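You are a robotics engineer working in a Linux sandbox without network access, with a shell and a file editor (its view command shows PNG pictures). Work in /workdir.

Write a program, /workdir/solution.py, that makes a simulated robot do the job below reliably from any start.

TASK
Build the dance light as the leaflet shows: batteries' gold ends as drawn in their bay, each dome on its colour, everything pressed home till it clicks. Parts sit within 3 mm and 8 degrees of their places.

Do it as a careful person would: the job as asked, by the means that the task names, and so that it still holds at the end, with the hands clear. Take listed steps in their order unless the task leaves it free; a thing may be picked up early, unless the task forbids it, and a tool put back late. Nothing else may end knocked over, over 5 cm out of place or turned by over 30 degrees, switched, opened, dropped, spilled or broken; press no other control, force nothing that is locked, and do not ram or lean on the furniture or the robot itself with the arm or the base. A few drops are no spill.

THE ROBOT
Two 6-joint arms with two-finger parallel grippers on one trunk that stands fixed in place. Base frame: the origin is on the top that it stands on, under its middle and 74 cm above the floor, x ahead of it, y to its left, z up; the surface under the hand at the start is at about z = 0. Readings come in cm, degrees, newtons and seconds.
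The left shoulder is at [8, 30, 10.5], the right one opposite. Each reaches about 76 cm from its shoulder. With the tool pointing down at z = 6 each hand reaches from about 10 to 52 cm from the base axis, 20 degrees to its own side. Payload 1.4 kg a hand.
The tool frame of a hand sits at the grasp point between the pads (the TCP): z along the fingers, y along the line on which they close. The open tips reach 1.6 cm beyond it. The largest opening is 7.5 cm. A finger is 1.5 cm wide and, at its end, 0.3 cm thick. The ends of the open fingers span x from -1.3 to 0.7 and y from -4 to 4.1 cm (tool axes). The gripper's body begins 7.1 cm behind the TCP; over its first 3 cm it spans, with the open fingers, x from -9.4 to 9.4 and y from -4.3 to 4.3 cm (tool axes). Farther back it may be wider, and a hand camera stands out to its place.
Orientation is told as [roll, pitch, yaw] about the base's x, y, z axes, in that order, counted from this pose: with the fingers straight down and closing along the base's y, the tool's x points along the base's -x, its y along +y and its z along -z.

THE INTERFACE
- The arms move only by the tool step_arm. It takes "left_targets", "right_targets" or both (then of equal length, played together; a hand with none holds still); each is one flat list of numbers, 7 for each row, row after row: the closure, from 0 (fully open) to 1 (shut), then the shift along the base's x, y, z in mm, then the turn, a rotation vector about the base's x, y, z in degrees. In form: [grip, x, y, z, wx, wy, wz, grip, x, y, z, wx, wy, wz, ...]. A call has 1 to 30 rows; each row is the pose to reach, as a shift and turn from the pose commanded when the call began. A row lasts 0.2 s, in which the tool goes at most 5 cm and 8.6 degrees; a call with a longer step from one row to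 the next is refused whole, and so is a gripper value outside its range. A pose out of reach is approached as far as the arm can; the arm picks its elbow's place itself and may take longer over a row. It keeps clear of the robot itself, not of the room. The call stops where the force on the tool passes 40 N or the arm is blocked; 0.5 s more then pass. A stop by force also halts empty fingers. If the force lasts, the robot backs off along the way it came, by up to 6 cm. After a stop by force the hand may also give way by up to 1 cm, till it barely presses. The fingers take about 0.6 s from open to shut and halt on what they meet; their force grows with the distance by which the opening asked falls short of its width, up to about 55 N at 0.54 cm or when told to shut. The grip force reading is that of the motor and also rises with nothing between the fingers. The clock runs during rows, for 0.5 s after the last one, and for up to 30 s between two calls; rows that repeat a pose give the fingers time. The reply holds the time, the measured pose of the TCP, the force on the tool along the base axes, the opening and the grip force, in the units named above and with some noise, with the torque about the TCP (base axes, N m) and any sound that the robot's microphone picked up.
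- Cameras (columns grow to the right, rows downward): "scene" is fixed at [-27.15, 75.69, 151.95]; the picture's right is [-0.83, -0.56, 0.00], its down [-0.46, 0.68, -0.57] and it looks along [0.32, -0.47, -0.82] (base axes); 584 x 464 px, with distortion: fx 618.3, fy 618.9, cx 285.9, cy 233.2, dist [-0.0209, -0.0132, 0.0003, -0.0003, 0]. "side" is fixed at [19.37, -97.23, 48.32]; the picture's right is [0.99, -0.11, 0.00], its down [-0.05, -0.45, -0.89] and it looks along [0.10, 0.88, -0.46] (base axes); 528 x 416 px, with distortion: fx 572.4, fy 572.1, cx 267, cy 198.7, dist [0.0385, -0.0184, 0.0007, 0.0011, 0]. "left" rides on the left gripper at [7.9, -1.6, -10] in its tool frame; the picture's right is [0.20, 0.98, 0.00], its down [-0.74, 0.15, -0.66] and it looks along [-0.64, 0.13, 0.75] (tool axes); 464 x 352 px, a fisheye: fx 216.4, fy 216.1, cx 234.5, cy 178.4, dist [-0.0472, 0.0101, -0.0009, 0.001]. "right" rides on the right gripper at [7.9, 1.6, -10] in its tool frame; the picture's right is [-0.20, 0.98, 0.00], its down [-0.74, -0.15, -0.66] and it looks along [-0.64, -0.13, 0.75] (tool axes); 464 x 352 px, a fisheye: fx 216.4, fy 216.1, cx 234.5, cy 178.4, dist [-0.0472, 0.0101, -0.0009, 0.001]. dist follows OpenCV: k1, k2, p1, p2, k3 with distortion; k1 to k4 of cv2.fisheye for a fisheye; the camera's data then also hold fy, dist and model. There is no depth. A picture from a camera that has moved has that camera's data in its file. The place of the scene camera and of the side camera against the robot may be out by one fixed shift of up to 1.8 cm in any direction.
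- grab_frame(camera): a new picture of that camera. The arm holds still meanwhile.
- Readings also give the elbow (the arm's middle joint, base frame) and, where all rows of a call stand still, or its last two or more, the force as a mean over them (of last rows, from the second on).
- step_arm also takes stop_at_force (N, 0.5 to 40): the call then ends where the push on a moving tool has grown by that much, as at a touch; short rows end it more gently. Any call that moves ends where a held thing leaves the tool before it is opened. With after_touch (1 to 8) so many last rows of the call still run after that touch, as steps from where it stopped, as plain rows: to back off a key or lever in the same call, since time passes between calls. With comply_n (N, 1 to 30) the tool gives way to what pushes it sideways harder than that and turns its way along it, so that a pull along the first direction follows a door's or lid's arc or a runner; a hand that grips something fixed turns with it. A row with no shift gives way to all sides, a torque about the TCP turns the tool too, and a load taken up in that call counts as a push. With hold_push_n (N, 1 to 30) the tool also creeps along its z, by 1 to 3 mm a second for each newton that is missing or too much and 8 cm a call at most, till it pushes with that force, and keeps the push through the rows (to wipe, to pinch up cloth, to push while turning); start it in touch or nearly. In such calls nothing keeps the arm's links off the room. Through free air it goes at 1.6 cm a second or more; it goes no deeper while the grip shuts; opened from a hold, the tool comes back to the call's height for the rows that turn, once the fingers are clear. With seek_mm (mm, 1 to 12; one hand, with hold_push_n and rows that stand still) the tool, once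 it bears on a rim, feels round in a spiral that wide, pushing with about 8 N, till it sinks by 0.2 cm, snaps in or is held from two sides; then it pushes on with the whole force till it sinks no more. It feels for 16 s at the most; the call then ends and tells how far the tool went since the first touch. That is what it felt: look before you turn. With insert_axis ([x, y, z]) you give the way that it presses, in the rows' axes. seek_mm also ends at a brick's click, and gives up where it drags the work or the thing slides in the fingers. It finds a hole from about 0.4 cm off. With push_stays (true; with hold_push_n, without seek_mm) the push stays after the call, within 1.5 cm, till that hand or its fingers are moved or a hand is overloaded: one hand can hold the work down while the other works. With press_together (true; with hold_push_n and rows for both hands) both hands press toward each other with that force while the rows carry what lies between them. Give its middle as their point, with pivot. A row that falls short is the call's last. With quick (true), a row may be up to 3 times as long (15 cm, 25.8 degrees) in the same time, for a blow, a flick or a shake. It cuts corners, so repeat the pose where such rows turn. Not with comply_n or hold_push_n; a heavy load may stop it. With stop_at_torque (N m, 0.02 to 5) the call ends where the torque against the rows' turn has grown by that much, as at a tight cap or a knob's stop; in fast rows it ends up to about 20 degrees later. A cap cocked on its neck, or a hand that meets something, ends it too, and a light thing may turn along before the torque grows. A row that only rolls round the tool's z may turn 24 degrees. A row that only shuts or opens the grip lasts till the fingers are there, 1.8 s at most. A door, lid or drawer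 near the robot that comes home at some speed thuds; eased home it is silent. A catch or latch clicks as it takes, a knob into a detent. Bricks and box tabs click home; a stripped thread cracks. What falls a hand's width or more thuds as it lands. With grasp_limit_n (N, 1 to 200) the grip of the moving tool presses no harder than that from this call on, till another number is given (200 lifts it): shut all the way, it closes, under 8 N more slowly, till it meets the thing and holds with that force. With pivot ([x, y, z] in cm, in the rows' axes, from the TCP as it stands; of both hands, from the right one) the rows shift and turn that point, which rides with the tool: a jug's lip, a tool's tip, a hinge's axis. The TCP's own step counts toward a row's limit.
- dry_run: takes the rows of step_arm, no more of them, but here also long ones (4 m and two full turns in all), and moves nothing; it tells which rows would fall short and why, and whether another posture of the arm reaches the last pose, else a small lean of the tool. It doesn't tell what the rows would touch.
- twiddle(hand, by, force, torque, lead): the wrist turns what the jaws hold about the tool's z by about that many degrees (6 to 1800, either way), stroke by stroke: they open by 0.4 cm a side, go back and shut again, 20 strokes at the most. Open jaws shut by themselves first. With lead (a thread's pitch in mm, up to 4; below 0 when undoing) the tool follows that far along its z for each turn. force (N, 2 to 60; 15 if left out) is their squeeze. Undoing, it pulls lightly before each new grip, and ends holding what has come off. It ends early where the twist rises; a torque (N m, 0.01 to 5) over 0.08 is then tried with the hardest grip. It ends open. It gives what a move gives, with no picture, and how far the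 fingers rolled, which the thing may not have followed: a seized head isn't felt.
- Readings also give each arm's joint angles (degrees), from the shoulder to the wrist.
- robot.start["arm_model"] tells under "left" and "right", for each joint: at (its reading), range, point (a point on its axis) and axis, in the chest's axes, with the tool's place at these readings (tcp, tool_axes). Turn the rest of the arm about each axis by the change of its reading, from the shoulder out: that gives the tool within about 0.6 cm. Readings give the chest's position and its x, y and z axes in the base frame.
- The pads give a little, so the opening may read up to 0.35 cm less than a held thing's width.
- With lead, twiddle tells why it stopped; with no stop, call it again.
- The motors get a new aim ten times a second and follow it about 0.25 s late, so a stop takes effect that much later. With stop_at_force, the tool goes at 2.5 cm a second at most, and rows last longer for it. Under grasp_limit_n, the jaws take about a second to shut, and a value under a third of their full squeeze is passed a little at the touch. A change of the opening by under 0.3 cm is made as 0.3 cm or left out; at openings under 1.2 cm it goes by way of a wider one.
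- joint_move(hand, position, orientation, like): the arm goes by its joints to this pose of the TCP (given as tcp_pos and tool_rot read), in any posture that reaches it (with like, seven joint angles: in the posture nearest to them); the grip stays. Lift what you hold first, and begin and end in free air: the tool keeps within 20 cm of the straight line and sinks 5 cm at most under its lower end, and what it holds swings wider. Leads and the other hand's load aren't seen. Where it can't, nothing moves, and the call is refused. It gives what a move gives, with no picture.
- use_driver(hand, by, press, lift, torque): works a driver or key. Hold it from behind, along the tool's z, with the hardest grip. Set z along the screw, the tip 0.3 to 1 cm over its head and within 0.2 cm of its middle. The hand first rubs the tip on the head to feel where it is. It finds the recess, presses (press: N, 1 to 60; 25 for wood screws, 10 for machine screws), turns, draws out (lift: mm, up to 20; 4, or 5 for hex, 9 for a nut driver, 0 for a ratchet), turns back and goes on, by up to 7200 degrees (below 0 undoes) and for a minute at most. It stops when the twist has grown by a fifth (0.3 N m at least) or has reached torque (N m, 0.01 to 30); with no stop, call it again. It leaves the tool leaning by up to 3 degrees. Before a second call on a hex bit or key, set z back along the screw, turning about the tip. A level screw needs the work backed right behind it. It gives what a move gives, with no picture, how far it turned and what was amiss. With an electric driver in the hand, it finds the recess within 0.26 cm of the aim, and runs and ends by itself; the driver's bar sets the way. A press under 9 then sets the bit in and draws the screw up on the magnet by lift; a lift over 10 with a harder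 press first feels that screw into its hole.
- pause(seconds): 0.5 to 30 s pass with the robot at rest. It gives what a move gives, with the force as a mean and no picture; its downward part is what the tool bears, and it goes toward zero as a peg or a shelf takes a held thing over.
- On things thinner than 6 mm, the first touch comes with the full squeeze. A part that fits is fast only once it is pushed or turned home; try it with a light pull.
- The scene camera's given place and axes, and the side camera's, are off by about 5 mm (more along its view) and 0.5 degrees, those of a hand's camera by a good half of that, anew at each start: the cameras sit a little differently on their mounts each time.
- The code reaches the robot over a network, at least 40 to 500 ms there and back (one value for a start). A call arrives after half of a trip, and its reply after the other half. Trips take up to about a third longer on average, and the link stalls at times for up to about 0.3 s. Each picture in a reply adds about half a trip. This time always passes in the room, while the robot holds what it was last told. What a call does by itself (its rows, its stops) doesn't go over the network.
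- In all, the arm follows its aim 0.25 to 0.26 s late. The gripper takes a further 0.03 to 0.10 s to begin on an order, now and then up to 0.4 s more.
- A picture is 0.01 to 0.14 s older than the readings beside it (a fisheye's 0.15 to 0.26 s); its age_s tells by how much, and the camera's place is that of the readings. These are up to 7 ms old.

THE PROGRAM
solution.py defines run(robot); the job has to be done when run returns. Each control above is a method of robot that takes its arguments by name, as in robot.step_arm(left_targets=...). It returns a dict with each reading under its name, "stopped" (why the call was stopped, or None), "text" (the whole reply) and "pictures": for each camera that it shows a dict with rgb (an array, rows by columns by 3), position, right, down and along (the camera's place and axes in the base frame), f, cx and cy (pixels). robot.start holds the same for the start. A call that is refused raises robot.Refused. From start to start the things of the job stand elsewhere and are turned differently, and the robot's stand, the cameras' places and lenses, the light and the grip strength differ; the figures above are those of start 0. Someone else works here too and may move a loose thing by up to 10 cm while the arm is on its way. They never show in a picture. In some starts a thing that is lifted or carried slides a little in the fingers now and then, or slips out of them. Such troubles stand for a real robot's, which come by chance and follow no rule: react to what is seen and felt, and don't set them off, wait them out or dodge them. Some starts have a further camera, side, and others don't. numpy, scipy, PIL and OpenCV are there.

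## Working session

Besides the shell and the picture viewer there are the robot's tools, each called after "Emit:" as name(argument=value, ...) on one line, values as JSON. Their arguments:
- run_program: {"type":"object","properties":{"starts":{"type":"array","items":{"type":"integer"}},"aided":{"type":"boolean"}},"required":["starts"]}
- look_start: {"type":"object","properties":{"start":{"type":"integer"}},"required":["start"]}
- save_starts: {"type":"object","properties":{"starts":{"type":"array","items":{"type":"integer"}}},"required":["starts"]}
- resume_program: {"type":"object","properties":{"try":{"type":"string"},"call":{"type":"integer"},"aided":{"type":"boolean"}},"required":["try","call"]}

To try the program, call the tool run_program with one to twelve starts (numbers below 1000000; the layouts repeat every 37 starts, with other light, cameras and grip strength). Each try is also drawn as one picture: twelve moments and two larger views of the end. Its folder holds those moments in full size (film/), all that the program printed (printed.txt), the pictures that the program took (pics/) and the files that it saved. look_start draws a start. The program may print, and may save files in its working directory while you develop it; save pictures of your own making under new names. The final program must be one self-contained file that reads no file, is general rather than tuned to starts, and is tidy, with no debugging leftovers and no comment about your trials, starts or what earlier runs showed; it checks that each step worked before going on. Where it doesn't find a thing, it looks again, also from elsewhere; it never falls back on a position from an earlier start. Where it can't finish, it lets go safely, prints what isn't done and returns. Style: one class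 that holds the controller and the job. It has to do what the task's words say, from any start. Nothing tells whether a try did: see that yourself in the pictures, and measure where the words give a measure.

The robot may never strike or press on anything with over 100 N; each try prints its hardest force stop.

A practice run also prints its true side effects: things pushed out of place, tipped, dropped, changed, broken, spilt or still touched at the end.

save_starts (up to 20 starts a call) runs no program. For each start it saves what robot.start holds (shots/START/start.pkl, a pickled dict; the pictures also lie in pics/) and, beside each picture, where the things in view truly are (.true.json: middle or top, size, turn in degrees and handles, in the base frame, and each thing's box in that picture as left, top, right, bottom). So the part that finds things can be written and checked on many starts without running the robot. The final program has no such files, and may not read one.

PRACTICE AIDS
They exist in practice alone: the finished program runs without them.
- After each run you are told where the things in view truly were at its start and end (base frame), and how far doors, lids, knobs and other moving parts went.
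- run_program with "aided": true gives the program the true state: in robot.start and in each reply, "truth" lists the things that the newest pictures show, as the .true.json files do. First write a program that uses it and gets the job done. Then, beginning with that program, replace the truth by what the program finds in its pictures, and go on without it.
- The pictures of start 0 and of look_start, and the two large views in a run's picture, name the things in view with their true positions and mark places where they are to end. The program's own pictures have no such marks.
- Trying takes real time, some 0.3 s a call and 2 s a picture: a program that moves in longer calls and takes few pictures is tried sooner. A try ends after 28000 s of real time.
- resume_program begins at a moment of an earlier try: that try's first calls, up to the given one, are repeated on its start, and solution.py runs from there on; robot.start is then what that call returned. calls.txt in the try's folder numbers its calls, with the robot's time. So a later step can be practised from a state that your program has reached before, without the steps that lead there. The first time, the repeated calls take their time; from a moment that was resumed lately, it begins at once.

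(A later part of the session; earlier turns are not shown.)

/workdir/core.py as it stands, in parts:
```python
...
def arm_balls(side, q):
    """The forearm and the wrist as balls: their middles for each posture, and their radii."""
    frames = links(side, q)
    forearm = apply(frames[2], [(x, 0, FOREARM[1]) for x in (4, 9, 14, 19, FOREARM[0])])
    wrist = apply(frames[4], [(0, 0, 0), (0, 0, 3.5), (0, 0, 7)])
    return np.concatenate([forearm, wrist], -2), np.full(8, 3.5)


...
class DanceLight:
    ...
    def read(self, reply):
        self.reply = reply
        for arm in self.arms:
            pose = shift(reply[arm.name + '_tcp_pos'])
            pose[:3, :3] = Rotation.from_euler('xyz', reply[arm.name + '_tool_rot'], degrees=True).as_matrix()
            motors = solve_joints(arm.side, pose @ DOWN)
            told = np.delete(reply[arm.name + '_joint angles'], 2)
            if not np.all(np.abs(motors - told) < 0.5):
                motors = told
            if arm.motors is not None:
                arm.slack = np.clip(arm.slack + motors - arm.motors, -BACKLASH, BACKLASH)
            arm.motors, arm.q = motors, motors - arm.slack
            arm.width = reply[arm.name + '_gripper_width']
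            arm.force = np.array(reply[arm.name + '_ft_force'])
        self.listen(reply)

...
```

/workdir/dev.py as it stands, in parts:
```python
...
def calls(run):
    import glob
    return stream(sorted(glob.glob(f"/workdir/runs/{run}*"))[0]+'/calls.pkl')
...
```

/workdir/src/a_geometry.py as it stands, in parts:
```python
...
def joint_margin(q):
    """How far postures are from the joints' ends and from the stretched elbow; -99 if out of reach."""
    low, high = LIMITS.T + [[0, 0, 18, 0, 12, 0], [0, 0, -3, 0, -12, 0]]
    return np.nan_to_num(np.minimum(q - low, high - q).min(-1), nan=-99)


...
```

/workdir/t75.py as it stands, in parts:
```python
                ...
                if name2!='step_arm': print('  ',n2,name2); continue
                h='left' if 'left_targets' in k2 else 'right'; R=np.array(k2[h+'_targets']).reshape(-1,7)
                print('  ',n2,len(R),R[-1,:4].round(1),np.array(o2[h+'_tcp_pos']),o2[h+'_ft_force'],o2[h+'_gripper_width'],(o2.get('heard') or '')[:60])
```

```bash
cd /workdir; python3 - <<'E'
from dev import *
import glob
for n,name,k,o in calls('034_start38'):
    if n in (429,472):
        print(n,o['text'][600:1500], o['stopped'])
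# all fell-short events
for run in sorted(glob.glob('runs/03[01]_*'))+['runs/034_start38']:
    for n,name,k,o in calls(run[5:]):
        if 'out of reach' in o.get('text',''):
            t=o['text']; i=t.index('out of reach'); h='left' if 'left_targets' in k else 'right'
            print(run[5:],n,h,o[h+'_joint angles'],t[max(0,i-60):i+200].replace('\n','|'))
E
cat src/a_geometry.py | sed -n 95,233p
```

```text
429 ched as far as the arm can: row 9 (row 9: the arm would meet the robot's body; short by 0.4 cm and 1.0 degrees)
right joints allow a turn about the tool's z of: [50.0, -50.0]
chest position: [0.01, -0.0, 10.52]
chest axes: [[1.0, 0.0, 0.0], [0.0, 1.0, 0.0], [0.0, 0.0, 1.0]] None
472  approached as far as the arm can: row 7 (row 7: the arm would meet the robot's body; short by 1.0 cm and 2.0 degrees)
right joints allow a turn about the tool's z of: [0.0, -50.0]
chest position: [0.01, -0.0, 10.52]
chest axes: [[1.0, 0.0, 0.0001], [0.0, 1.0, 0.0], [-0.0001, 0.0, 1.0]]
heard: snap None
031_start11 319 left [-4.3, 13.9, 0.0, 106.3, 87.5, 126.4, -50.6] , 126.4, -50.6]|left_elbow: [14.29, 30.61, 36.09]|left hand out of reach, approached as far as the arm can: row 3 (row 3: joint 4 at its end (1 is at the shoulder); short by 1.8 cm and 8.0 degrees)|right_tcp_pos: [33.88, -37.48, 37.62]|right_tool_rot: [-0.1, -
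031_start13 895 right [71.7, 44.2, 0.0, 64.5, 60.4, 68.1, 98.7] , 68.1, 98.7]|right_elbow: [12.38, -10.58, 29.4]|right hand out of reach, approached as far as the arm can: row 18 (row 18: the arm would meet the robot's body; short by 1.3 cm and 4.0 degrees)|right joints allow a turn about the tool's z of: [0.0, -30.0]|ches
031_start13 919 right [71.3, 45.8, 0.0, 45.3, 84.5, 50.1, -103.4] 50.1, -103.4]|right_elbow: [12.71, -10.21, 28.9]|right hand out of reach, approached as far as the arm can: row 2 (row 2: joint 4 at its end (1 is at the shoulder); short by 0.8 cm and 1.0 degrees)|right joints allow a turn about the tool's z of: [0.0, -10.0]|
031_start13 992 right [21.1, 11.3, 0.0, 92.4, 86.5, 76.1, -115.7] 6.1, -115.7]|right_elbow: [12.68, -27.41, 36.42]|right hand out of reach, approached as far as the arm can: row 2 (row 2: joint 4, 6 at its end (1 is at the shoulder); short by 1.0 cm and 1.0 degrees)|right joints allow a turn about the tool's z of: [40.0, 0.0
031_start26 183 left [-8.2, -10.0, 0.0, 132.1, 63.2, 93.2, -7.0] 3.2, 93.2, -7.0]|left_elbow: [3.42, 29.61, 36.51]|left hand out of reach, approached as far as the arm can: row 1 (row 1: the arm would meet the robot's body; short by 0.5 cm and 1.0 degrees)|right_tcp_pos: [33.81, -37.46, 37.67]|right_tool_rot: [0.1, -55.1, -
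031_start26 184 left [-8.1, -10.3, 0.0, 132.1, 63.3, 93.4, -6.8] 63.3, 93.4, -6.8]|left_elbow: [3.3, 29.61, 36.49]|left hand out of reach, approached as far as the arm can: row 7 (row 7: the arm would meet the robot's body; short by 0.5 cm and 0.0 degrees)|right_tcp_pos: [33.81, -37.46, 37.66]|right_tool_rot: [0.1, -55.1, -
031_start26 257 left [-8.2, -8.0, 0.0, 132.6, 61.6, 93.3, -6.5] 1.6, 93.3, -6.5]|left_elbow: [4.38, 29.81, 36.61]|left hand out of reach, approached as far as the arm can: row 2 (row 2: the arm would meet the robot's body; short by 0.9 cm and 0.0 degrees)|right_tcp_pos: [33.87, -37.44, 37.66]|right_tool_rot: [-0.2, -55.0, 
031_start26 258 left [-8.2, -8.0, 0.0, 132.7, 61.6, 93.3, -6.5] 1.6, 93.3, -6.5]|left_elbow: [4.38, 29.81, 36.61]|left hand out of reach, approached as far as the arm can: row 2 (row 2: the arm would meet the robot's body; short by 0.4 cm and 1.0 degrees)|right_tcp_pos: [33.89, -37.45, 37.67]|right_tool_rot: [-0.2, -55.0, 
031_start26 278 left [-8.7, -8.3, 0.0, 132.9, 61.1, 93.3, -7.7] 61.1, 93.3, -7.7]|left_elbow: [4.2, 29.71, 36.59]|left hand out of reach, approached as far as the arm can: row 2 (row 2: the arm would meet the robot's body; short by 0.6 cm and 1.0 degrees)|right_tcp_pos: [33.93, -37.49, 37.6]|right_tool_rot: [0.2, -55.0, -1
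031_start26 279 left [-8.7, -8.3, 0.0, 133.0, 61.1, 93.3, -7.7] 61.1, 93.3, -7.7]|left_elbow: [4.2, 29.71, 36.59]|left hand out of reach, approached as far as the arm can: row 2 (row 2: the arm would meet the robot's body; short by 0.4 cm and 0.0 degrees)|right_tcp_pos: [33.93, -37.49, 37.6]|right_tool_rot: [0.2, -55.0, -1
031_start26 280 left [-8.3, -8.3, 0.0, 132.9, 61.6, 93.3, -7.4] 61.6, 93.3, -7.4]|left_elbow: [4.2, 29.71, 36.59]|left hand out of reach, approached as far as the arm can: row 10 (row 10: the arm would meet the robot's body; short by 0.4 cm and 0.0 degrees)|right_tcp_pos: [33.93, -37.49, 37.6]|right_tool_rot: [0.2, -55.0, 
031_start26 1038 left [124.9, -35.5, 0.0, 157.6, 38.0, 136.5, -107.2] 0, 136.5, -107.2]|left_elbow: [13.6, 40.9, 31.98]|left hand out of reach, approached as far as the arm can: row 7 (row 7: the arm would meet the robot's body; short by 0.3 cm and 1.0 degrees)|right_tcp_pos: [33.89, -37.53, 37.56]|right_tool_rot: [0.3, -54.9, -
031_start26 1707 right [18.5, -22.8, 0.0, 156.5, 51.4, 54.5, 105.8] 54.5, 105.8]|right_elbow: [-1.81, -32.61, 34.81]|right hand out of reach, approached as far as the arm can: row 2 (row 2: the arm would meet the robot's body; short by 0.7 cm and 0.0 degrees)|right joints allow a turn about the tool's z of: [0.0, -120.0]|chest
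031_start26 1708 right [18.6, -22.8, 0.0, 156.5, 51.4, 54.5, 105.8] 54.5, 105.8]|right_elbow: [-1.81, -32.61, 34.81]|right hand out of reach, approached as far as the arm can: row 2 (row 2: the arm would meet the robot's body; short by 0.4 cm and 1.0 degrees)|right joints allow a turn about the tool's z of: [0.0, -120.0]|chest
031_start26 1877 left [80.2, 43.3, 0.0, 64.5, 53.7, 139.9, 75.5] 3.7, 139.9, 75.5]|left_elbow: [9.4, 10.21, 29.69]|left hand out of reach, approached as far as the arm can: row 1 (row 1: the arm would meet the robot's body; short by 0.6 cm and 1.0 degrees)|right_tcp_pos: [33.91, -37.58, 37.69]|right_tool_rot: [-0.1, -55.2, 
031_start26 1878 left [80.3, 43.6, 0.0, 63.4, 54.5, 139.9, 75.5] 54.5, 139.9, 75.5]|left_elbow: [9.4, 10.09, 29.6]|left hand out of reach, approached as far as the arm can: row 11 (row 11: the arm would meet the robot's body; short by 0.4 cm and 0.0 degrees)|right_tcp_pos: [33.91, -37.57, 37.69]|right_tool_rot: [-0.1, -55.2
031_start26 1887 left [77.4, 53.5, 0.0, 20.3, 87.7, 139.7, 75.2] 7.7, 139.7, 75.2]|left_elbow: [11.1, 7.31, 26.22]|left hand out of reach, approached as far as the arm can: row 1 (row 1: joint 4 at its end (1 is at the shoulder); short by 0.9 cm and 1.0 degrees)|right_tcp_pos: [33.96, -37.56, 37.71]|right_tool_rot: [0.0, -5
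031_start26 1888 left [50.0, -30.4, 0.0, 68.9, 89.0, 125.0, 42.9] 89.0, 125.0, 42.9]|left_elbow: [-1.3, 38.7, 33.3]|left hand out of reach, approached as far as the arm can: row 12 (row 12: joint 4 at its end (1 is at the shoulder); short by 2.1 cm and 3.0 degrees)|right_tcp_pos: [33.96, -37.55, 37.71]|right_tool_rot: [0.0, 
031_start27 231 left [-8.7, -31.1, 0.0, 145.4, 39.8, 79.3, -26.2] 9.8, 79.3, -26.2]|left_elbow: [-5.5, 28.2, 33.11]|left hand out of reach, approached as far as the arm can: row 4 (row 4: the arm would meet the robot's body; short by 0.3 cm and 4.0 degrees)|right_tcp_pos: [33.93, -37.53, 37.58]|right_tool_rot: [-0.1, -55.1, 
031_start27 259 left [-19.7, -40.1, 0.0, 155.4, 29.1, 68.1, -23.5] .1, 68.1, -23.5]|left_elbow: [-8.08, 24.9, 30.69]|left hand out of reach, approached as far as the arm can: row 3 (row 3: the arm would meet the robot's body; short by 0.8 cm and 0.0 degrees)|right_tcp_pos: [34.01, -37.5, 37.6]|right_tool_rot: [0.3, -55.0, -15
031_start27 1011 left [-88.7, -42.3, 0.0, 143.0, 69.1, 63.9, -56.7] 9.1, 63.9, -56.7]|left_elbow: [5.7, 14.18, 30.02]|left hand out of reach, approached as far as the arm can: row 2 (row 2: the arm would meet the robot's body; short by 1.7 cm and 0.0 degrees)|right_tcp_pos: [33.99, -37.5, 37.54]|right_tool_rot: [-0.3, -55.0, -
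031_start27 1012 left [-91.1, -42.4, 0.0, 143.6, 70.0, 63.4, -59.2] .0, 63.4, -59.2]|left_elbow: [6.31, 14.21, 29.98]|left hand out of reach, approached as far as the arm can: row 8 (row 8: the arm would meet the robot's body; short by 0.9 cm and 0.0 degrees)|right_tcp_pos: [33.99, -37.5, 37.54]|right_tool_rot: [-0.3, -55.0, -
031_start27 1013 left [-91.1, -42.5, 0.0, 144.1, 70.0, 63.4, -59.1] .0, 63.4, -59.1]|left_elbow: [6.31, 14.21, 29.98]|left hand out of reach, approached as far as the arm can: row 2 (row 2: the arm would meet the robot's body; short by 0.5 cm and 1.0 degrees)|right_tcp_pos: [33.99, -37.5, 37.54]|right_tool_rot: [-0.3, -55.0, -
031_start27 1016 left [-100.6, -38.4, 0.0, 125.9, 87.3, 61.0, -70.1] 7.3, 61.0, -70.1]|left_elbow: [8.69, 15.8, 31.21]|left hand out of reach, approached as far as the arm can: row 5 (row 5: joint 4 at its end (1 is at the shoulder); short by 0.5 cm and 0.0 degrees)|right_tcp_pos: [33.99, -37.5, 37.54]|right_tool_rot: [-0.3, -5
031_start27 1337 right [-70.1, -24.3, 0.0, 142.2, 61.8, 92.2, 28.7] 1.8, 92.2, 28.7]|right_elbow: [3.0, -21.6, 34.6]|right hand out of reach, approached as far as the arm can: row 1 (row 1: the arm would meet the robot's body; short by 0.6 cm and 0.0 degrees)|right joints allow a turn about the tool's z of: [0.0, -20.0]|chest 
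031_start27 1338 right [-69.9, -24.4, 0.0, 142.2, 61.9, 92.3, 28.7] 9, 92.3, 28.7]|right_elbow: [2.9, -21.61, 34.51]|right hand out of reach, approached as far as the arm can: row 3 (row 3: the arm would meet the robot's body; short by 0.4 cm and 1.0 degrees)|right joints allow a turn about the tool's z of: [0.0, -20.0]|chest 
031_start3 983 left [84.3, -31.4, 0.0, 137.8, 72.9, 85.9, -72.7] 2.9, 85.9, -72.7]|left_elbow: [4.8, 41.73, 33.01]|left hand out of reach, approached as far as the arm can: row 1 (row 1: the arm would meet the robot's body; short by 3.1 cm and 1.0 degrees)|right_tcp_pos: [33.95, -37.52, 37.63]|right_tool_rot: [-0.2, -55.4, 
031_start3 985 left [84.9, -31.8, 0.0, 137.8, 73.8, 86.3, -72.6] 73.8, 86.3, -72.6]|left_elbow: [4.9, 41.81, 33.0]|left hand out of reach, approached as far as the arm can: row 5 (row 5: the arm would meet the robot's body; short by 1.2 cm and 0.0 degrees)|right_tcp_pos: [33.95, -37.52, 37.63]|right_tool_rot: [-0.2, -55.4, 
031_start3 987 left [84.1, -31.6, 0.0, 137.8, 73.8, 85.8, -72.5] 3.8, 85.8, -72.5]|left_elbow: [4.81, 41.8, 32.99]|left hand out of reach, approached as far as the arm can: row 4 (row 4: the arm would meet the robot's body; short by 0.5 cm and 0.0 degrees)|right_tcp_pos: [33.97, -37.54, 37.61]|right_tool_rot: [-0.2, -55.3, 
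031_start3 999 left [84.0, -30.8, 0.0, 123.6, 87.4, 86.1, -73.7] 87.4, 86.1, -73.7]|left_elbow: [4.8, 41.49, 33.2]|left hand out of reach, approached as far as the arm can: row 18 (row 18: joint 4 at its end (1 is at the shoulder); short by 0.6 cm and 0.0 degrees)|right_tcp_pos: [33.99, -37.54, 37.67]|right_tool_rot: [-0.2,
031_start3 1000 left [84.0, -30.7, 0.0, 123.4, 87.5, 86.1, -73.7] 87.5, 86.1, -73.7]|left_elbow: [4.8, 41.39, 33.2]|left hand out of reach, approached as far as the arm can: row 1 (row 1: joint 4 at its end (1 is at the shoulder); short by 0.9 cm and 0.0 degrees)|right_tcp_pos: [33.99, -37.54, 37.67]|right_tool_rot: [-0.2, -
031_start3 1018 left [79.5, -23.8, 0.0, 140.4, 62.1, 86.3, -41.8] 62.1, 86.3, -41.8]|left_elbow: [4.4, 38.51, 34.7]|left hand out of reach, approached as far as the arm can: row 1 (row 1: the arm would meet the robot's body; short by 0.9 cm and 1.0 degrees)|right_tcp_pos: [34.0, -37.53, 37.7]|right_tool_rot: [0.0, -55.3, -15
031_start3 1019 left [79.5, -23.2, 0.0, 140.2, 62.2, 86.3, -41.8] .2, 86.3, -41.8]|left_elbow: [4.51, 38.28, 34.79]|left hand out of reach, approached as far as the arm can: row 10 (row 10: the arm would meet the robot's body; short by 0.4 cm and 0.0 degrees)|right_tcp_pos: [34.0, -37.53, 37.7]|right_tool_rot: [0.0, -55.3, -
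031_start34 530 left [88.0, -20.9, 0.0, 151.3, 43.6, 127.0, -106.4] 6, 127.0, -106.4]|left_elbow: [5.71, 37.39, 35.2]|left hand out of reach, approached as far as the arm can: row 2 (row 2: the arm would meet the robot's body; short by 0.6 cm and 2.0 degrees)|right_tcp_pos: [33.94, -37.47, 37.64]|right_tool_rot: [0.3, -55.3, -
031_start34 531 left [88.0, -20.9, 0.0, 151.3, 43.6, 127.0, -106.4] 6, 127.0, -106.4]|left_elbow: [5.71, 37.39, 35.2]|left hand out of reach, approached as far as the arm can: row 1 (row 1: the arm would meet the robot's body; short by 0.9 cm and 2.0 degrees)|right_tcp_pos: [33.94, -37.47, 37.64]|right_tool_rot: [0.3, -55.3, -
031_start34 533 left [83.6, -17.2, 0.0, 151.3, 16.9, 140.2, -117.9] 9, 140.2, -117.9]|left_elbow: [5.4, 35.81, 35.69]|left hand out of reach, approached as far as the arm can: row 5 (row 5: joint 6 at its end (1 is at the shoulder); short by 0.4 cm and 1.0 degrees)|right_tcp_pos: [33.94, -37.47, 37.64]|right_tool_rot: [0.3, -5
031_start34 535 left [85.4, -16.6, 0.0, 150.8, 12.7, 145.4, -117.5] , 145.4, -117.5]|left_elbow: [5.61, 35.51, 35.81]|left hand out of reach, approached as far as the arm can: row 8 (row 8: joint 6 at its end (1 is at the shoulder); short by 0.4 cm and 1.0 degrees)|right_tcp_pos: [33.94, -37.47, 37.64]|right_tool_rot: [0.3, -5
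031_start34 537 left [87.3, -16.2, 0.0, 152.0, 8.3, 149.4, -117.8] .3, 149.4, -117.8]|left_elbow: [5.7, 35.38, 35.9]|left hand out of reach, approached as far as the arm can: row 28 (row 28: joint 6 at its end (1 is at the shoulder); short by 0.4 cm and 1.0 degrees)|right_tcp_pos: [33.94, -37.47, 37.64]|right_tool_rot: [0.3, 
031_start34 538 left [87.5, -14.7, 0.0, 152.0, 4.6, 152.1, -118.2] 6, 152.1, -118.2]|left_elbow: [5.81, 34.7, 36.01]|left hand out of reach, approached as far as the arm can: row 7 (row 7: joint 6 at its end (1 is at the shoulder); short by 0.4 cm and 1.0 degrees)|right_tcp_pos: [33.94, -37.47, 37.64]|right_tool_rot: [0.3, -5
031_start34 540 left [88.5, -14.5, 0.0, 151.5, 5.8, 151.3, -117.8] .8, 151.3, -117.8]|left_elbow: [5.9, 34.6, 36.13]|left hand out of reach, approached as far as the arm can: row 15 (row 15: joint 6 at its end (1 is at the shoulder); short by 0.3 cm and 1.0 degrees)|right_tcp_pos: [33.96, -37.47, 37.65]|right_tool_rot: [0.3, 
031_start34 541 left [88.7, -13.4, 0.0, 151.5, 4.2, 152.5, -117.8] , 152.5, -117.8]|left_elbow: [5.89, 34.11, 36.19]|left hand out of reach, approached as far as the arm can: row 5 (row 5: joint 6 at its end (1 is at the shoulder); short by 0.3 cm and 1.0 degrees)|right_tcp_pos: [33.96, -37.47, 37.65]|right_tool_rot: [0.3, -5
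031_start34 841 left [65.3, 40.7, 0.0, 56.3, 87.4, 79.7, 8.3] 7.4, 79.7, 8.3]|left_elbow: [13.98, 12.48, 30.52]|left hand out of reach, approached as far as the arm can: row 12 (row 12: joint 4 at its end (1 is at the shoulder); short by 0.4 cm and 4.0 degrees)|right_tcp_pos: [33.95, -37.46, 37.62]|right_tool_rot: [0.4, 
031_start34 847 left [47.9, 14.8, 0.0, 87.9, 50.2, 53.5, -117.4] , 53.5, -117.4]|left_elbow: [11.88, 23.49, 36.02]|left hand out of reach, approached as far as the arm can: row 4 (row 4: joint 6 at its end (1 is at the shoulder); short by 0.6 cm and 4.0 degrees)|right_tcp_pos: [33.95, -37.46, 37.62]|right_tool_rot: [0.4, -5
031_start4 848 right [-100.3, -4.4, 0.0, 141.2, 66.6, 63.2, 38.7] 6, 63.2, 38.7]|right_elbow: [6.0, -29.99, 36.81]|right hand out of reach, approached as far as the arm can: row 17 (row 17: the arm would meet the robot's body; short by 0.4 cm and 2.0 degrees)|right joints allow a turn about the tool's z of: [0.0, -50.0]|ches
031_start4 850 right [-100.5, -2.7, 0.0, 141.6, 63.4, 63.7, 36.7] .4, 63.7, 36.7]|right_elbow: [5.89, -30.8, 36.9]|right hand out of reach, approached as far as the arm can: row 3 (row 3: the arm would meet the robot's body; short by 0.7 cm and 3.0 degrees)|right joints allow a turn about the tool's z of: [0.0, -50.0]|chest 
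031_start4 851 right [-99.9, -2.2, 0.0, 142.2, 61.6, 63.7, 35.5] 6, 63.7, 35.5]|right_elbow: [5.8, -31.01, 36.92]|right hand out of reach, approached as far as the arm can: row 13 (row 13: the arm would meet the robot's body; short by 0.4 cm and 2.0 degrees)|right joints allow a turn about the tool's z of: [0.0, -10.0]|ches
031_start4 870 right [-97.3, -7.7, 0.0, 141.0, 72.6, 61.5, 47.6] , 61.5, 47.6]|right_elbow: [6.21, -28.51, 36.72]|right hand out of reach, approached as far as the arm can: row 1 (row 1: the arm would meet the robot's body; short by 2.5 cm and 1.0 degrees)|right joints allow a turn about the tool's z of: [20.0, -70.0]|chest
031_start4 872 right [-97.1, -8.5, 0.0, 141.1, 72.7, 61.7, 48.0] 7, 61.7, 48.0]|right_elbow: [6.2, -28.11, 36.59]|right hand out of reach, approached as far as the arm can: row 4 (row 4: the arm would meet the robot's body; short by 1.0 cm and 0.0 degrees)|right joints allow a turn about the tool's z of: [20.0, -70.0]|chest
031_start4 873 right [-97.5, -8.6, 0.0, 141.4, 73.1, 61.8, 47.1] .1, 61.8, 47.1]|right_elbow: [6.3, -28.09, 36.6]|right hand out of reach, approached as far as the arm can: row 28 (row 28: the arm would meet the robot's body; short by 0.5 cm and 0.0 degrees)|right joints allow a turn about the tool's z of: [20.0, -60.0]|che
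031_start4 882 right [-96.8, -14.9, 0.0, 132.5, 87.2, 61.5, 48.4] .2, 61.5, 48.4]|right_elbow: [6.59, -25.2, 36.0]|right hand out of reach, approached as far as the arm can: row 16 (row 16: joint 4 at its end (1 is at the shoulder); short by 0.5 cm and 0.0 degrees)|right joints allow a turn about the tool's z of: [0.0, -160.
031_start4 883 right [-96.7, -15.0, 0.0, 132.3, 87.4, 61.5, 48.4] .4, 61.5, 48.4]|right_elbow: [6.59, -25.2, 36.0]|right hand out of reach, approached as far as the arm can: row 1 (row 1: joint 4 at its end (1 is at the shoulder); short by 0.9 cm and 0.0 degrees)|right joints allow a turn about the tool's z of: [0.0, -160.0]
031_start4 898 right [-79.5, -16.1, 0.0, 146.4, 69.0, 50.7, -115.2]  50.7, -115.2]|right_elbow: [5.0, -24.79, 35.89]|right hand out of reach, approached as far as the arm can: row 3 (row 3: the arm would meet the robot's body; short by 0.4 cm and 1.0 degrees)|right joints allow a turn about the tool's z of: [20.0, 0.0]|chest p
031_start6 363 left [99.3, -28.9, 0.0, 148.2, 71.2, 132.4, 105.0] .2, 132.4, 105.0]|left_elbow: [7.7, 40.59, 33.61]|left hand out of reach, approached as far as the arm can: row 5 (row 5: the arm would meet the robot's body; short by 0.3 cm and 1.0 degrees)|right_tcp_pos: [34.0, -37.48, 37.63]|right_tool_rot: [0.0, -55.1, -1
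031_start6 365 left [99.5, -28.6, 0.0, 148.2, 71.3, 132.6, 105.6] 3, 132.6, 105.6]|left_elbow: [7.79, 40.51, 33.69]|left hand out of reach, approached as far as the arm can: row 1 (row 1: the arm would meet the robot's body; short by 0.5 cm and 1.0 degrees)|right_tcp_pos: [34.0, -37.48, 37.63]|right_tool_rot: [0.0, -55.1, -1
031_start6 366 left [98.7, -28.4, 0.0, 148.3, 71.0, 132.5, 104.7] .0, 132.5, 104.7]|left_elbow: [7.6, 40.42, 33.71]|left hand out of reach, approached as far as the arm can: row 10 (row 10: the arm would meet the robot's body; short by 0.4 cm and 0.0 degrees)|right_tcp_pos: [34.0, -37.48, 37.63]|right_tool_rot: [0.0, -55.1, 
031_start6 373 left [96.1, -28.8, 0.0, 130.8, 87.3, 131.9, 100.0] 7.3, 131.9, 100.0]|left_elbow: [7.09, 40.7, 33.6]|left hand out of reach, approached as far as the arm can: row 5 (row 5: joint 4 at its end (1 is at the shoulder); short by 1.1 cm and 1.0 degrees)|right_tcp_pos: [34.0, -37.48, 37.63]|right_tool_rot: [0.0, -55
031_start6 387 left [99.3, -30.1, 0.0, 149.5, 70.0, 133.2, 103.5] 0.0, 133.2, 103.5]|left_elbow: [7.8, 41.1, 33.42]|left hand out of reach, approached as far as the arm can: row 1 (row 1: the arm would meet the robot's body; short by 0.8 cm and 1.0 degrees)|right_tcp_pos: [33.88, -37.43, 37.53]|right_tool_rot: [-0.2, -54.7, 
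031_start6 388 left [99.4, -29.3, 0.0, 149.1, 70.2, 133.2, 103.9] 2, 133.2, 103.9]|left_elbow: [7.79, 40.81, 33.52]|left hand out of reach, approached as far as the arm can: row 8 (row 8: the arm would meet the robot's body; short by 0.4 cm and 0.0 degrees)|right_tcp_pos: [33.88, -37.42, 37.53]|right_tool_rot: [-0.2, -54.7, 
031_start6 395 left [100.3, -29.8, 0.0, 133.6, 87.2, 133.4, 105.4] 7.2, 133.4, 105.4]|left_elbow: [8.0, 40.9, 33.41]|left hand out of reach, approached as far as the arm can: row 4 (row 4: joint 4 at its end (1 is at the shoulder); short by 0.8 cm and 0.0 degrees)|right_tcp_pos: [33.89, -37.43, 37.57]|right_tool_rot: [-0.2, -
034_start38 429 right [89.3, 47.0, 0.0, 77.9, 72.8, 145.8, -67.7] 8, 145.8, -67.7]|right_elbow: [6.2, -8.71, 28.5]|right hand out of reach, approached as far as the arm can: row 9 (row 9: the arm would meet the robot's body; short by 0.4 cm and 1.0 degrees)|right joints allow a turn about the tool's z of: [50.0, -50.0]|chest
034_start38 472 right [86.6, 42.1, 0.0, 82.0, 78.3, 132.6, -60.2] 132.6, -60.2]|right_elbow: [7.19, -10.29, 30.12]|right hand out of reach, approached as far as the arm can: row 7 (row 7: the arm would meet the robot's body; short by 1.0 cm and 2.0 degrees)|right joints allow a turn about the tool's z of: [0.0, -50.0]|chest 
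    y = unit(np.cross(z, near_x))
    pose = shift(origin)
    pose[:3, :3] = np.c_[np.cross(y, z), y, z]
    return pose


def between(start, end, shares):
    """Poses on the straight way from start to end."""
    shares = np.asarray(shares, float)[:, None]
    poses = shift(start[:3, 3] + shares * (end[:3, 3] - start[:3, 3]))
    spin = Rotation.from_matrix(end[:3, :3] @ start[:3, :3].T).as_rotvec()
    poses[:, :3, :3] = Rotation.from_rotvec(shares * spin).as_matrix() @ start[:3, :3]
    return poses


def combinations(*values):
    return [grid.ravel() for grid in np.meshgrid(*values, indexing='ij')]


def circle(radius, height, count):
    angle = np.linspace(0, 2 * np.pi, count, endpoint=False)
    return np.c_[radius * np.cos(angle), radius * np.sin(angle), np.full(count, height)]


# ---------------------------------------------------------------- the arms

LIMITS = np.array([[-148, 173], [-88, 118], [2, 175], [-88, 88], [2, 178], [-118, 118]], float)
UPPER_ARM, FOREARM, WRIST, TCP = 26.4, (24.5, 6.0), 7.4, (4.4, 16.63)
FRICTION = np.array([0.22, 0.55, 0.6, 0.5, 0.42, 0.4])  # how far a joint trails its command
BACKLASH = np.array([0.15, 0.035, 0.0, 0.0, 0.06, 0.04])  # how far a link trails its motor
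STIFFNESS = np.array([80, 80, 80, 10, 10, 10])  # N m per radian
MOST_WIND_UP = 19
LINK_MASSES = (1.5, 1.0, 0.45, 0.35, 0.7)
PARKED = np.array([-15, -15, 70, 70, 90, 0], float)
DOWN = np.diag([-1.0, 1, -1, 1])


def links(side, q):
    """The frames of the six joints and of the tool; side is 1 for the left arm and -1 for the right."""
    q = np.asarray(q, float)
    frames = [shift(6, 30 * side, 10.5) @ turn(2, -side * q[..., 0])]
    for step in (shift(2, 0, 0) @ turn(1, q[..., 1]),
                 shift(0, 0, UPPER_ARM) @ turn(1, q[..., 2] - 90),
                 shift(FOREARM[0], 0, FOREARM[1]) @ turn(1, q[..., 3]),
                 shift(WRIST, 0, 0) @ turn(2, side * (q[..., 4] - 90)),
                 turn(0, -side * q[..., 5]),
                 shift(TCP[1], 0, -TCP[0]) @ turn(1, 90)):
        frames.append(frames[-1] @ step)
    return frames


def joint_axes(side, frames):
    """Points on the joints' axes and their directions."""
    columns = ((2, -side), (1, 1), (1, 1), (1, 1), (2, side), (0, -side))
    return (np.stack([f[..., :3, 3] for f in frames[:6]], -2),
            np.stack([sign * f[..., :3, k] for f, (k, sign) in zip(frames, columns)], -2))


def solve_joints(side, tool):
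    """Joint angles that bring the tool to the given poses; nan where the arm is too short."""
    wrist = (tool @ [-TCP[0], 0, -TCP[1], 1])[..., :3] - [6, 30 * side, 10.5]
    azimuth = heading(wrist)
    hand = turn(2, -azimuth) @ tool @ turn(1, -90)
    pitch = np.arctan2(-hand[..., 2, 0], hand[..., 0, 0])
    out = np.hypot(wrist[..., 0], wrist[..., 1]) - 2 - WRIST * np.cos(pitch)
    up = wrist[..., 2] + WRIST * np.sin(pitch)
    a, b, d = UPPER_ARM, np.hypot(*FOREARM), np.hypot(out, up)
    with np.errstate(invalid='ignore'):
        shoulder = np.degrees(np.arctan2(out, up) - np.arccos((a * a + d * d - b * b) / (2 * a * d)))
        elbow = 180 + np.degrees(np.arctan2(FOREARM[1], FOREARM[0]) - np.arccos((a * a + b * b - d * d) / (2 * a * b)))
    return np.stack([-side * azimuth, shoulder, elbow, wrap(np.degrees(pitch) - shoulder - elbow + 90),
                     90 + side * np.degrees(np.arcsin(np.clip(hand[..., 1, 0], -1, 1))),
                     -side * np.degrees(np.arctan2(-hand[..., 1, 2], hand[..., 1, 1]))], -1)


def droop(side, q):
    """How far the arm's own weight turns each link beyond its motor."""
    frames = links(side, q)
    points, axes = joint_axes(side, frames)
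    centres = [(points[..., k, :] + points[..., k + 1, :]) / 2 for k in (1, 2, 3)]
    centres += [points[..., 4, :], (frames[6] @ [-TCP[0], 0, -10, 1])[..., :3]]
    torque = np.zeros(np.shape(q))
    for k, (centre, mass) in enumerate(zip(centres, LINK_MASSES)):
        moment = (np.cross((centre[..., None, :] - points) / 100, -9.81 * mass * Z) * axes).sum(-1)
        torque[..., :k + 2] += moment[..., :k + 2]
    return 0.07 * torque + np.array([0, 0, 0, 0.12, 0.15, 0]) * np.tanh(torque / 0.1)


def wind_up(side, q, point, force):
    """How far the joints' commands have to lie beyond a posture for the hand to bear down on a point."""
    pivots, axes = joint_axes(side, links(side, q))
    return np.degrees(np.cross(axes, (point - pivots) / 100) @ (-force * Z) / STIFFNESS)


def joint_margin(q):
    """How far postures are from the joints' ends and from the stretched elbow; -99 if out of reach."""
    low, high = LIMITS.T + [[0, 0, 18, 0, 12, 0], [0, 0, -3, 0, -12, 0]]
    return np.nan_to_num(np.minimum(q - low, high - q).min(-1), nan=-99)


# ---------------------------------------------------------------- cameras

def project(view, points):
    """Pixels of points given in the base frame."""
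    local = (np.asarray(points) - view.pose[:3, 3]) @ view.pose[:3, :3]
    radius = np.hypot(local[..., 0], local[..., 1]) + 1e-12
    angle = np.arctan2(radius, local[..., 2])
    scale = angle * np.polyval(view.lens, angle * angle) / radius
    return local[..., :2] * scale[..., None] * view.focal + view.centre


def rays(view, pixels):
    """Unit rays of pixels, in the base frame."""
    plane = (np.asarray(pixels, float) - view.centre) / view.focal
    radius = norm(plane) + 1e-12
    angle = radius
    for _ in range(6):
        angle = radius / np.polyval(view.lens, angle * angle)
    local = np.concatenate([plane * (np.sin(angle) / radius)[..., None], np.cos(angle)[..., None]], -1)
    return local @ view.pose[:3, :3].T


def on_level(view, pixels, height):
    """Where the pixels' rays meet a level plane."""
    ray = rays(view, pixels)
    return view.pose[:3, 3] + ray * ((height - view.pose[2, 3]) / np.minimum(ray[..., 2], -1e-3))[..., None]


def sample(image, pixels):
    """The image's values at pixels that need not be whole."""
    pixels = np.asarray(pixels, np.float32)
    grid = pixels.reshape(-1, pixels.shape[-2] if pixels.ndim > 2 else 1, 2)
    values = cv2.remap(image, grid, None, cv2.INTER_LINEAR, borderMode=cv2.BORDER_CONSTANT)
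    return values.reshape(pixels.shape[:-1] + image.shape[2:])


def moved(view, pose):
    """The same picture with its camera put at another pose."""
    return Record(**{**vars(view), 'pose': pose})
```

```bash
cd /workdir; export OMP_NUM_THREADS=1 OPENBLAS_NUM_THREADS=1; cat > t88.py <<'E'
from dev import *
import glob
def dist(side,q):
    m,_=arm_balls(side,q); r=np.hypot(m[...,0]+1,m[...,1]); k=r.argmin(); return r[k],k,m[k].round(1)
R=[]
for run in sorted(glob.glob('runs/03[0-4]_*')):
    for n,name,k,o in calls(run[5:]):
        if name=='step_arm':
            h='left' if 'left_targets' in k else 'right'; q=np.delete(o[h+'_joint angles'],2); s=1 if h=='left' else -1
            if q[0]>60: R.append((*dist(s,q),run[5:],n,h,q,"robot's body" in o['text']))
R.sort(key=lambda r:r[0]); seen=set()
for r in R:
    key=(r[3],r[4]//15,r[7])
    if key not in seen and r[0]<11.5: seen.add(key); print(round(r[0],1),*r[1:])
E
python3 t88.py | head -30
```

```text
6.8 1 [ 5.8 -0.3 32.9] 034_start38 902 left [ 90.4  42.5  65.7  82.7 103.9 -54.4] False
7.4 0 [ 6.1 -1.9 31.1] 034_start38 425 right [ 89.7  47.3  76.9  74.7 145.8 -68. ] False
7.6 0 [ 6.3 -2.  31.1] 034_start38 429 right [ 89.3  47.   77.9  72.8 145.8 -67.7] True
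8.3 7 [ 6.6  3.2 20.4] 031_start34 541 left [  88.7  -13.4  151.5    4.2  152.5 -117.8] False
8.6 7 [ 6.5  4.2 19.7] 031_start34 539 left [  88.8  -16.7  151.1   17.4  149.  -112.4] False
8.7 7 [ 6.   5.3 28.3] 034_start38 1054 left [ 90.1 -24.8 130.2  60.4 126.8 -93.6] False
8.7 1 [ 7.7  0.  30.8] 034_start38 469 right [ 86.7  40.8  81.   80.3 133.3 -59.9] False
8.8 1 [ 7.8 -0.3 31.4] 034_start38 461 right [ 86.6  39.9  80.4  82.  133.4 -60.2] False
8.8 1 [ 7.8  0.5 30. ] 034_start38 472 right [ 86.6  42.1  82.   78.3 132.6 -60.2] True
8.8 7 [ 6.   5.4 18.7] 031_start34 573 left [  90.   -18.8  148.4   38.2  135.9 -104.5] False
8.9 7 [ 4.6  6.8 17.7] 031_start34 561 left [ 93.4 -21.1 151.5  39.8 140.8 -99.7] False
8.9 7 [ 5.7  5.7 19.2] 031_start34 608 left [  90.6  -20.3  148.1   40.2  136.1 -103.8] False
8.9 7 [ 6.   5.4 18.7] 031_start34 594 left [  89.9  -18.7  148.3   38.6  136.9 -104.5] False
9.1 7 [ 4.3  7.4 18.3] 031_start34 617 left [ 94.3 -23.3 150.9  43.4 141.1 -98.6] False
9.1 1 [ 8.  -0.8 32.2] 034_start38 641 right [ 86.   38.7  79.3  68.7 127.8 -79.5] False
9.2 1 [ 8.2 -0.6 31.7] 034_start38 645 right [ 85.8  39.2  80.8  66.5 127.  -80.5] False
9.3 7 [ 6.   6.  18.4] 031_start34 833 left [  89.9  -20.2  151.    34.5  141.9 -105.8] False
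9.3 7 [ 6.1  6.  18.4] 031_start34 798 left [  89.8  -20.2  151.4   33.5  141.7 -106.3] False
9.4 7 [ 6.7  5.3 18.5] 031_start34 758 left [  88.3  -18.3  151.2   28.3  142.8 -109.1] False
9.4 7 [ 6.2  6.  18.8] 031_start34 730 left [  89.5  -20.8  150.3   36.   140.1 -106.1] False
9.4 7 [ 6.6  5.5 18.8] 031_start34 669 left [  88.6  -19.6  150.9   30.6  142.  -107.9] False
9.5 7 [ 6.6  5.7 18.8] 031_start34 814 left [  88.5  -20.   151.5   29.8  143.1 -108.5] False
9.5 7 [ 6.3  6.1 18.3] 031_start34 770 left [  89.2  -20.3  151.8   32.8  141.3 -107.2] False
9.6 7 [ 6.3  6.2 18.8] 031_start34 702 left [  89.2  -21.2  150.8   35.2  139.8 -106.5] False
9.6 7 [ 6.3  6.2 18.4] 031_start34 784 left [  89.3  -20.8  151.8   33.3  141.4 -106.8] False
9.6 7 [ 6.3  6.3 18.7] 031_start34 716 left [  89.3  -21.3  151.2   34.9  140.7 -106.7] False
9.6 7 [ 7.   5.3 18.5] 031_start34 749 left [  87.6  -18.2  150.8   29.8  140.5 -109.4] False
9.7 7 [ 7.9  3.8 19.3] 031_start34 639 left [  85.9  -15.2  148.2   26.   140.8 -111.9] False
9.7 7 [ 6.5  6.2 18.6] 031_start34 681 left [  88.9  -20.9  151.3   34.1  140.3 -107.2] False
9.7 7 [ 6.8  5.7 18.3] 031_start34 653 left [  88.   -19.2  151.1   32.2  139.7 -108.1] False
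```

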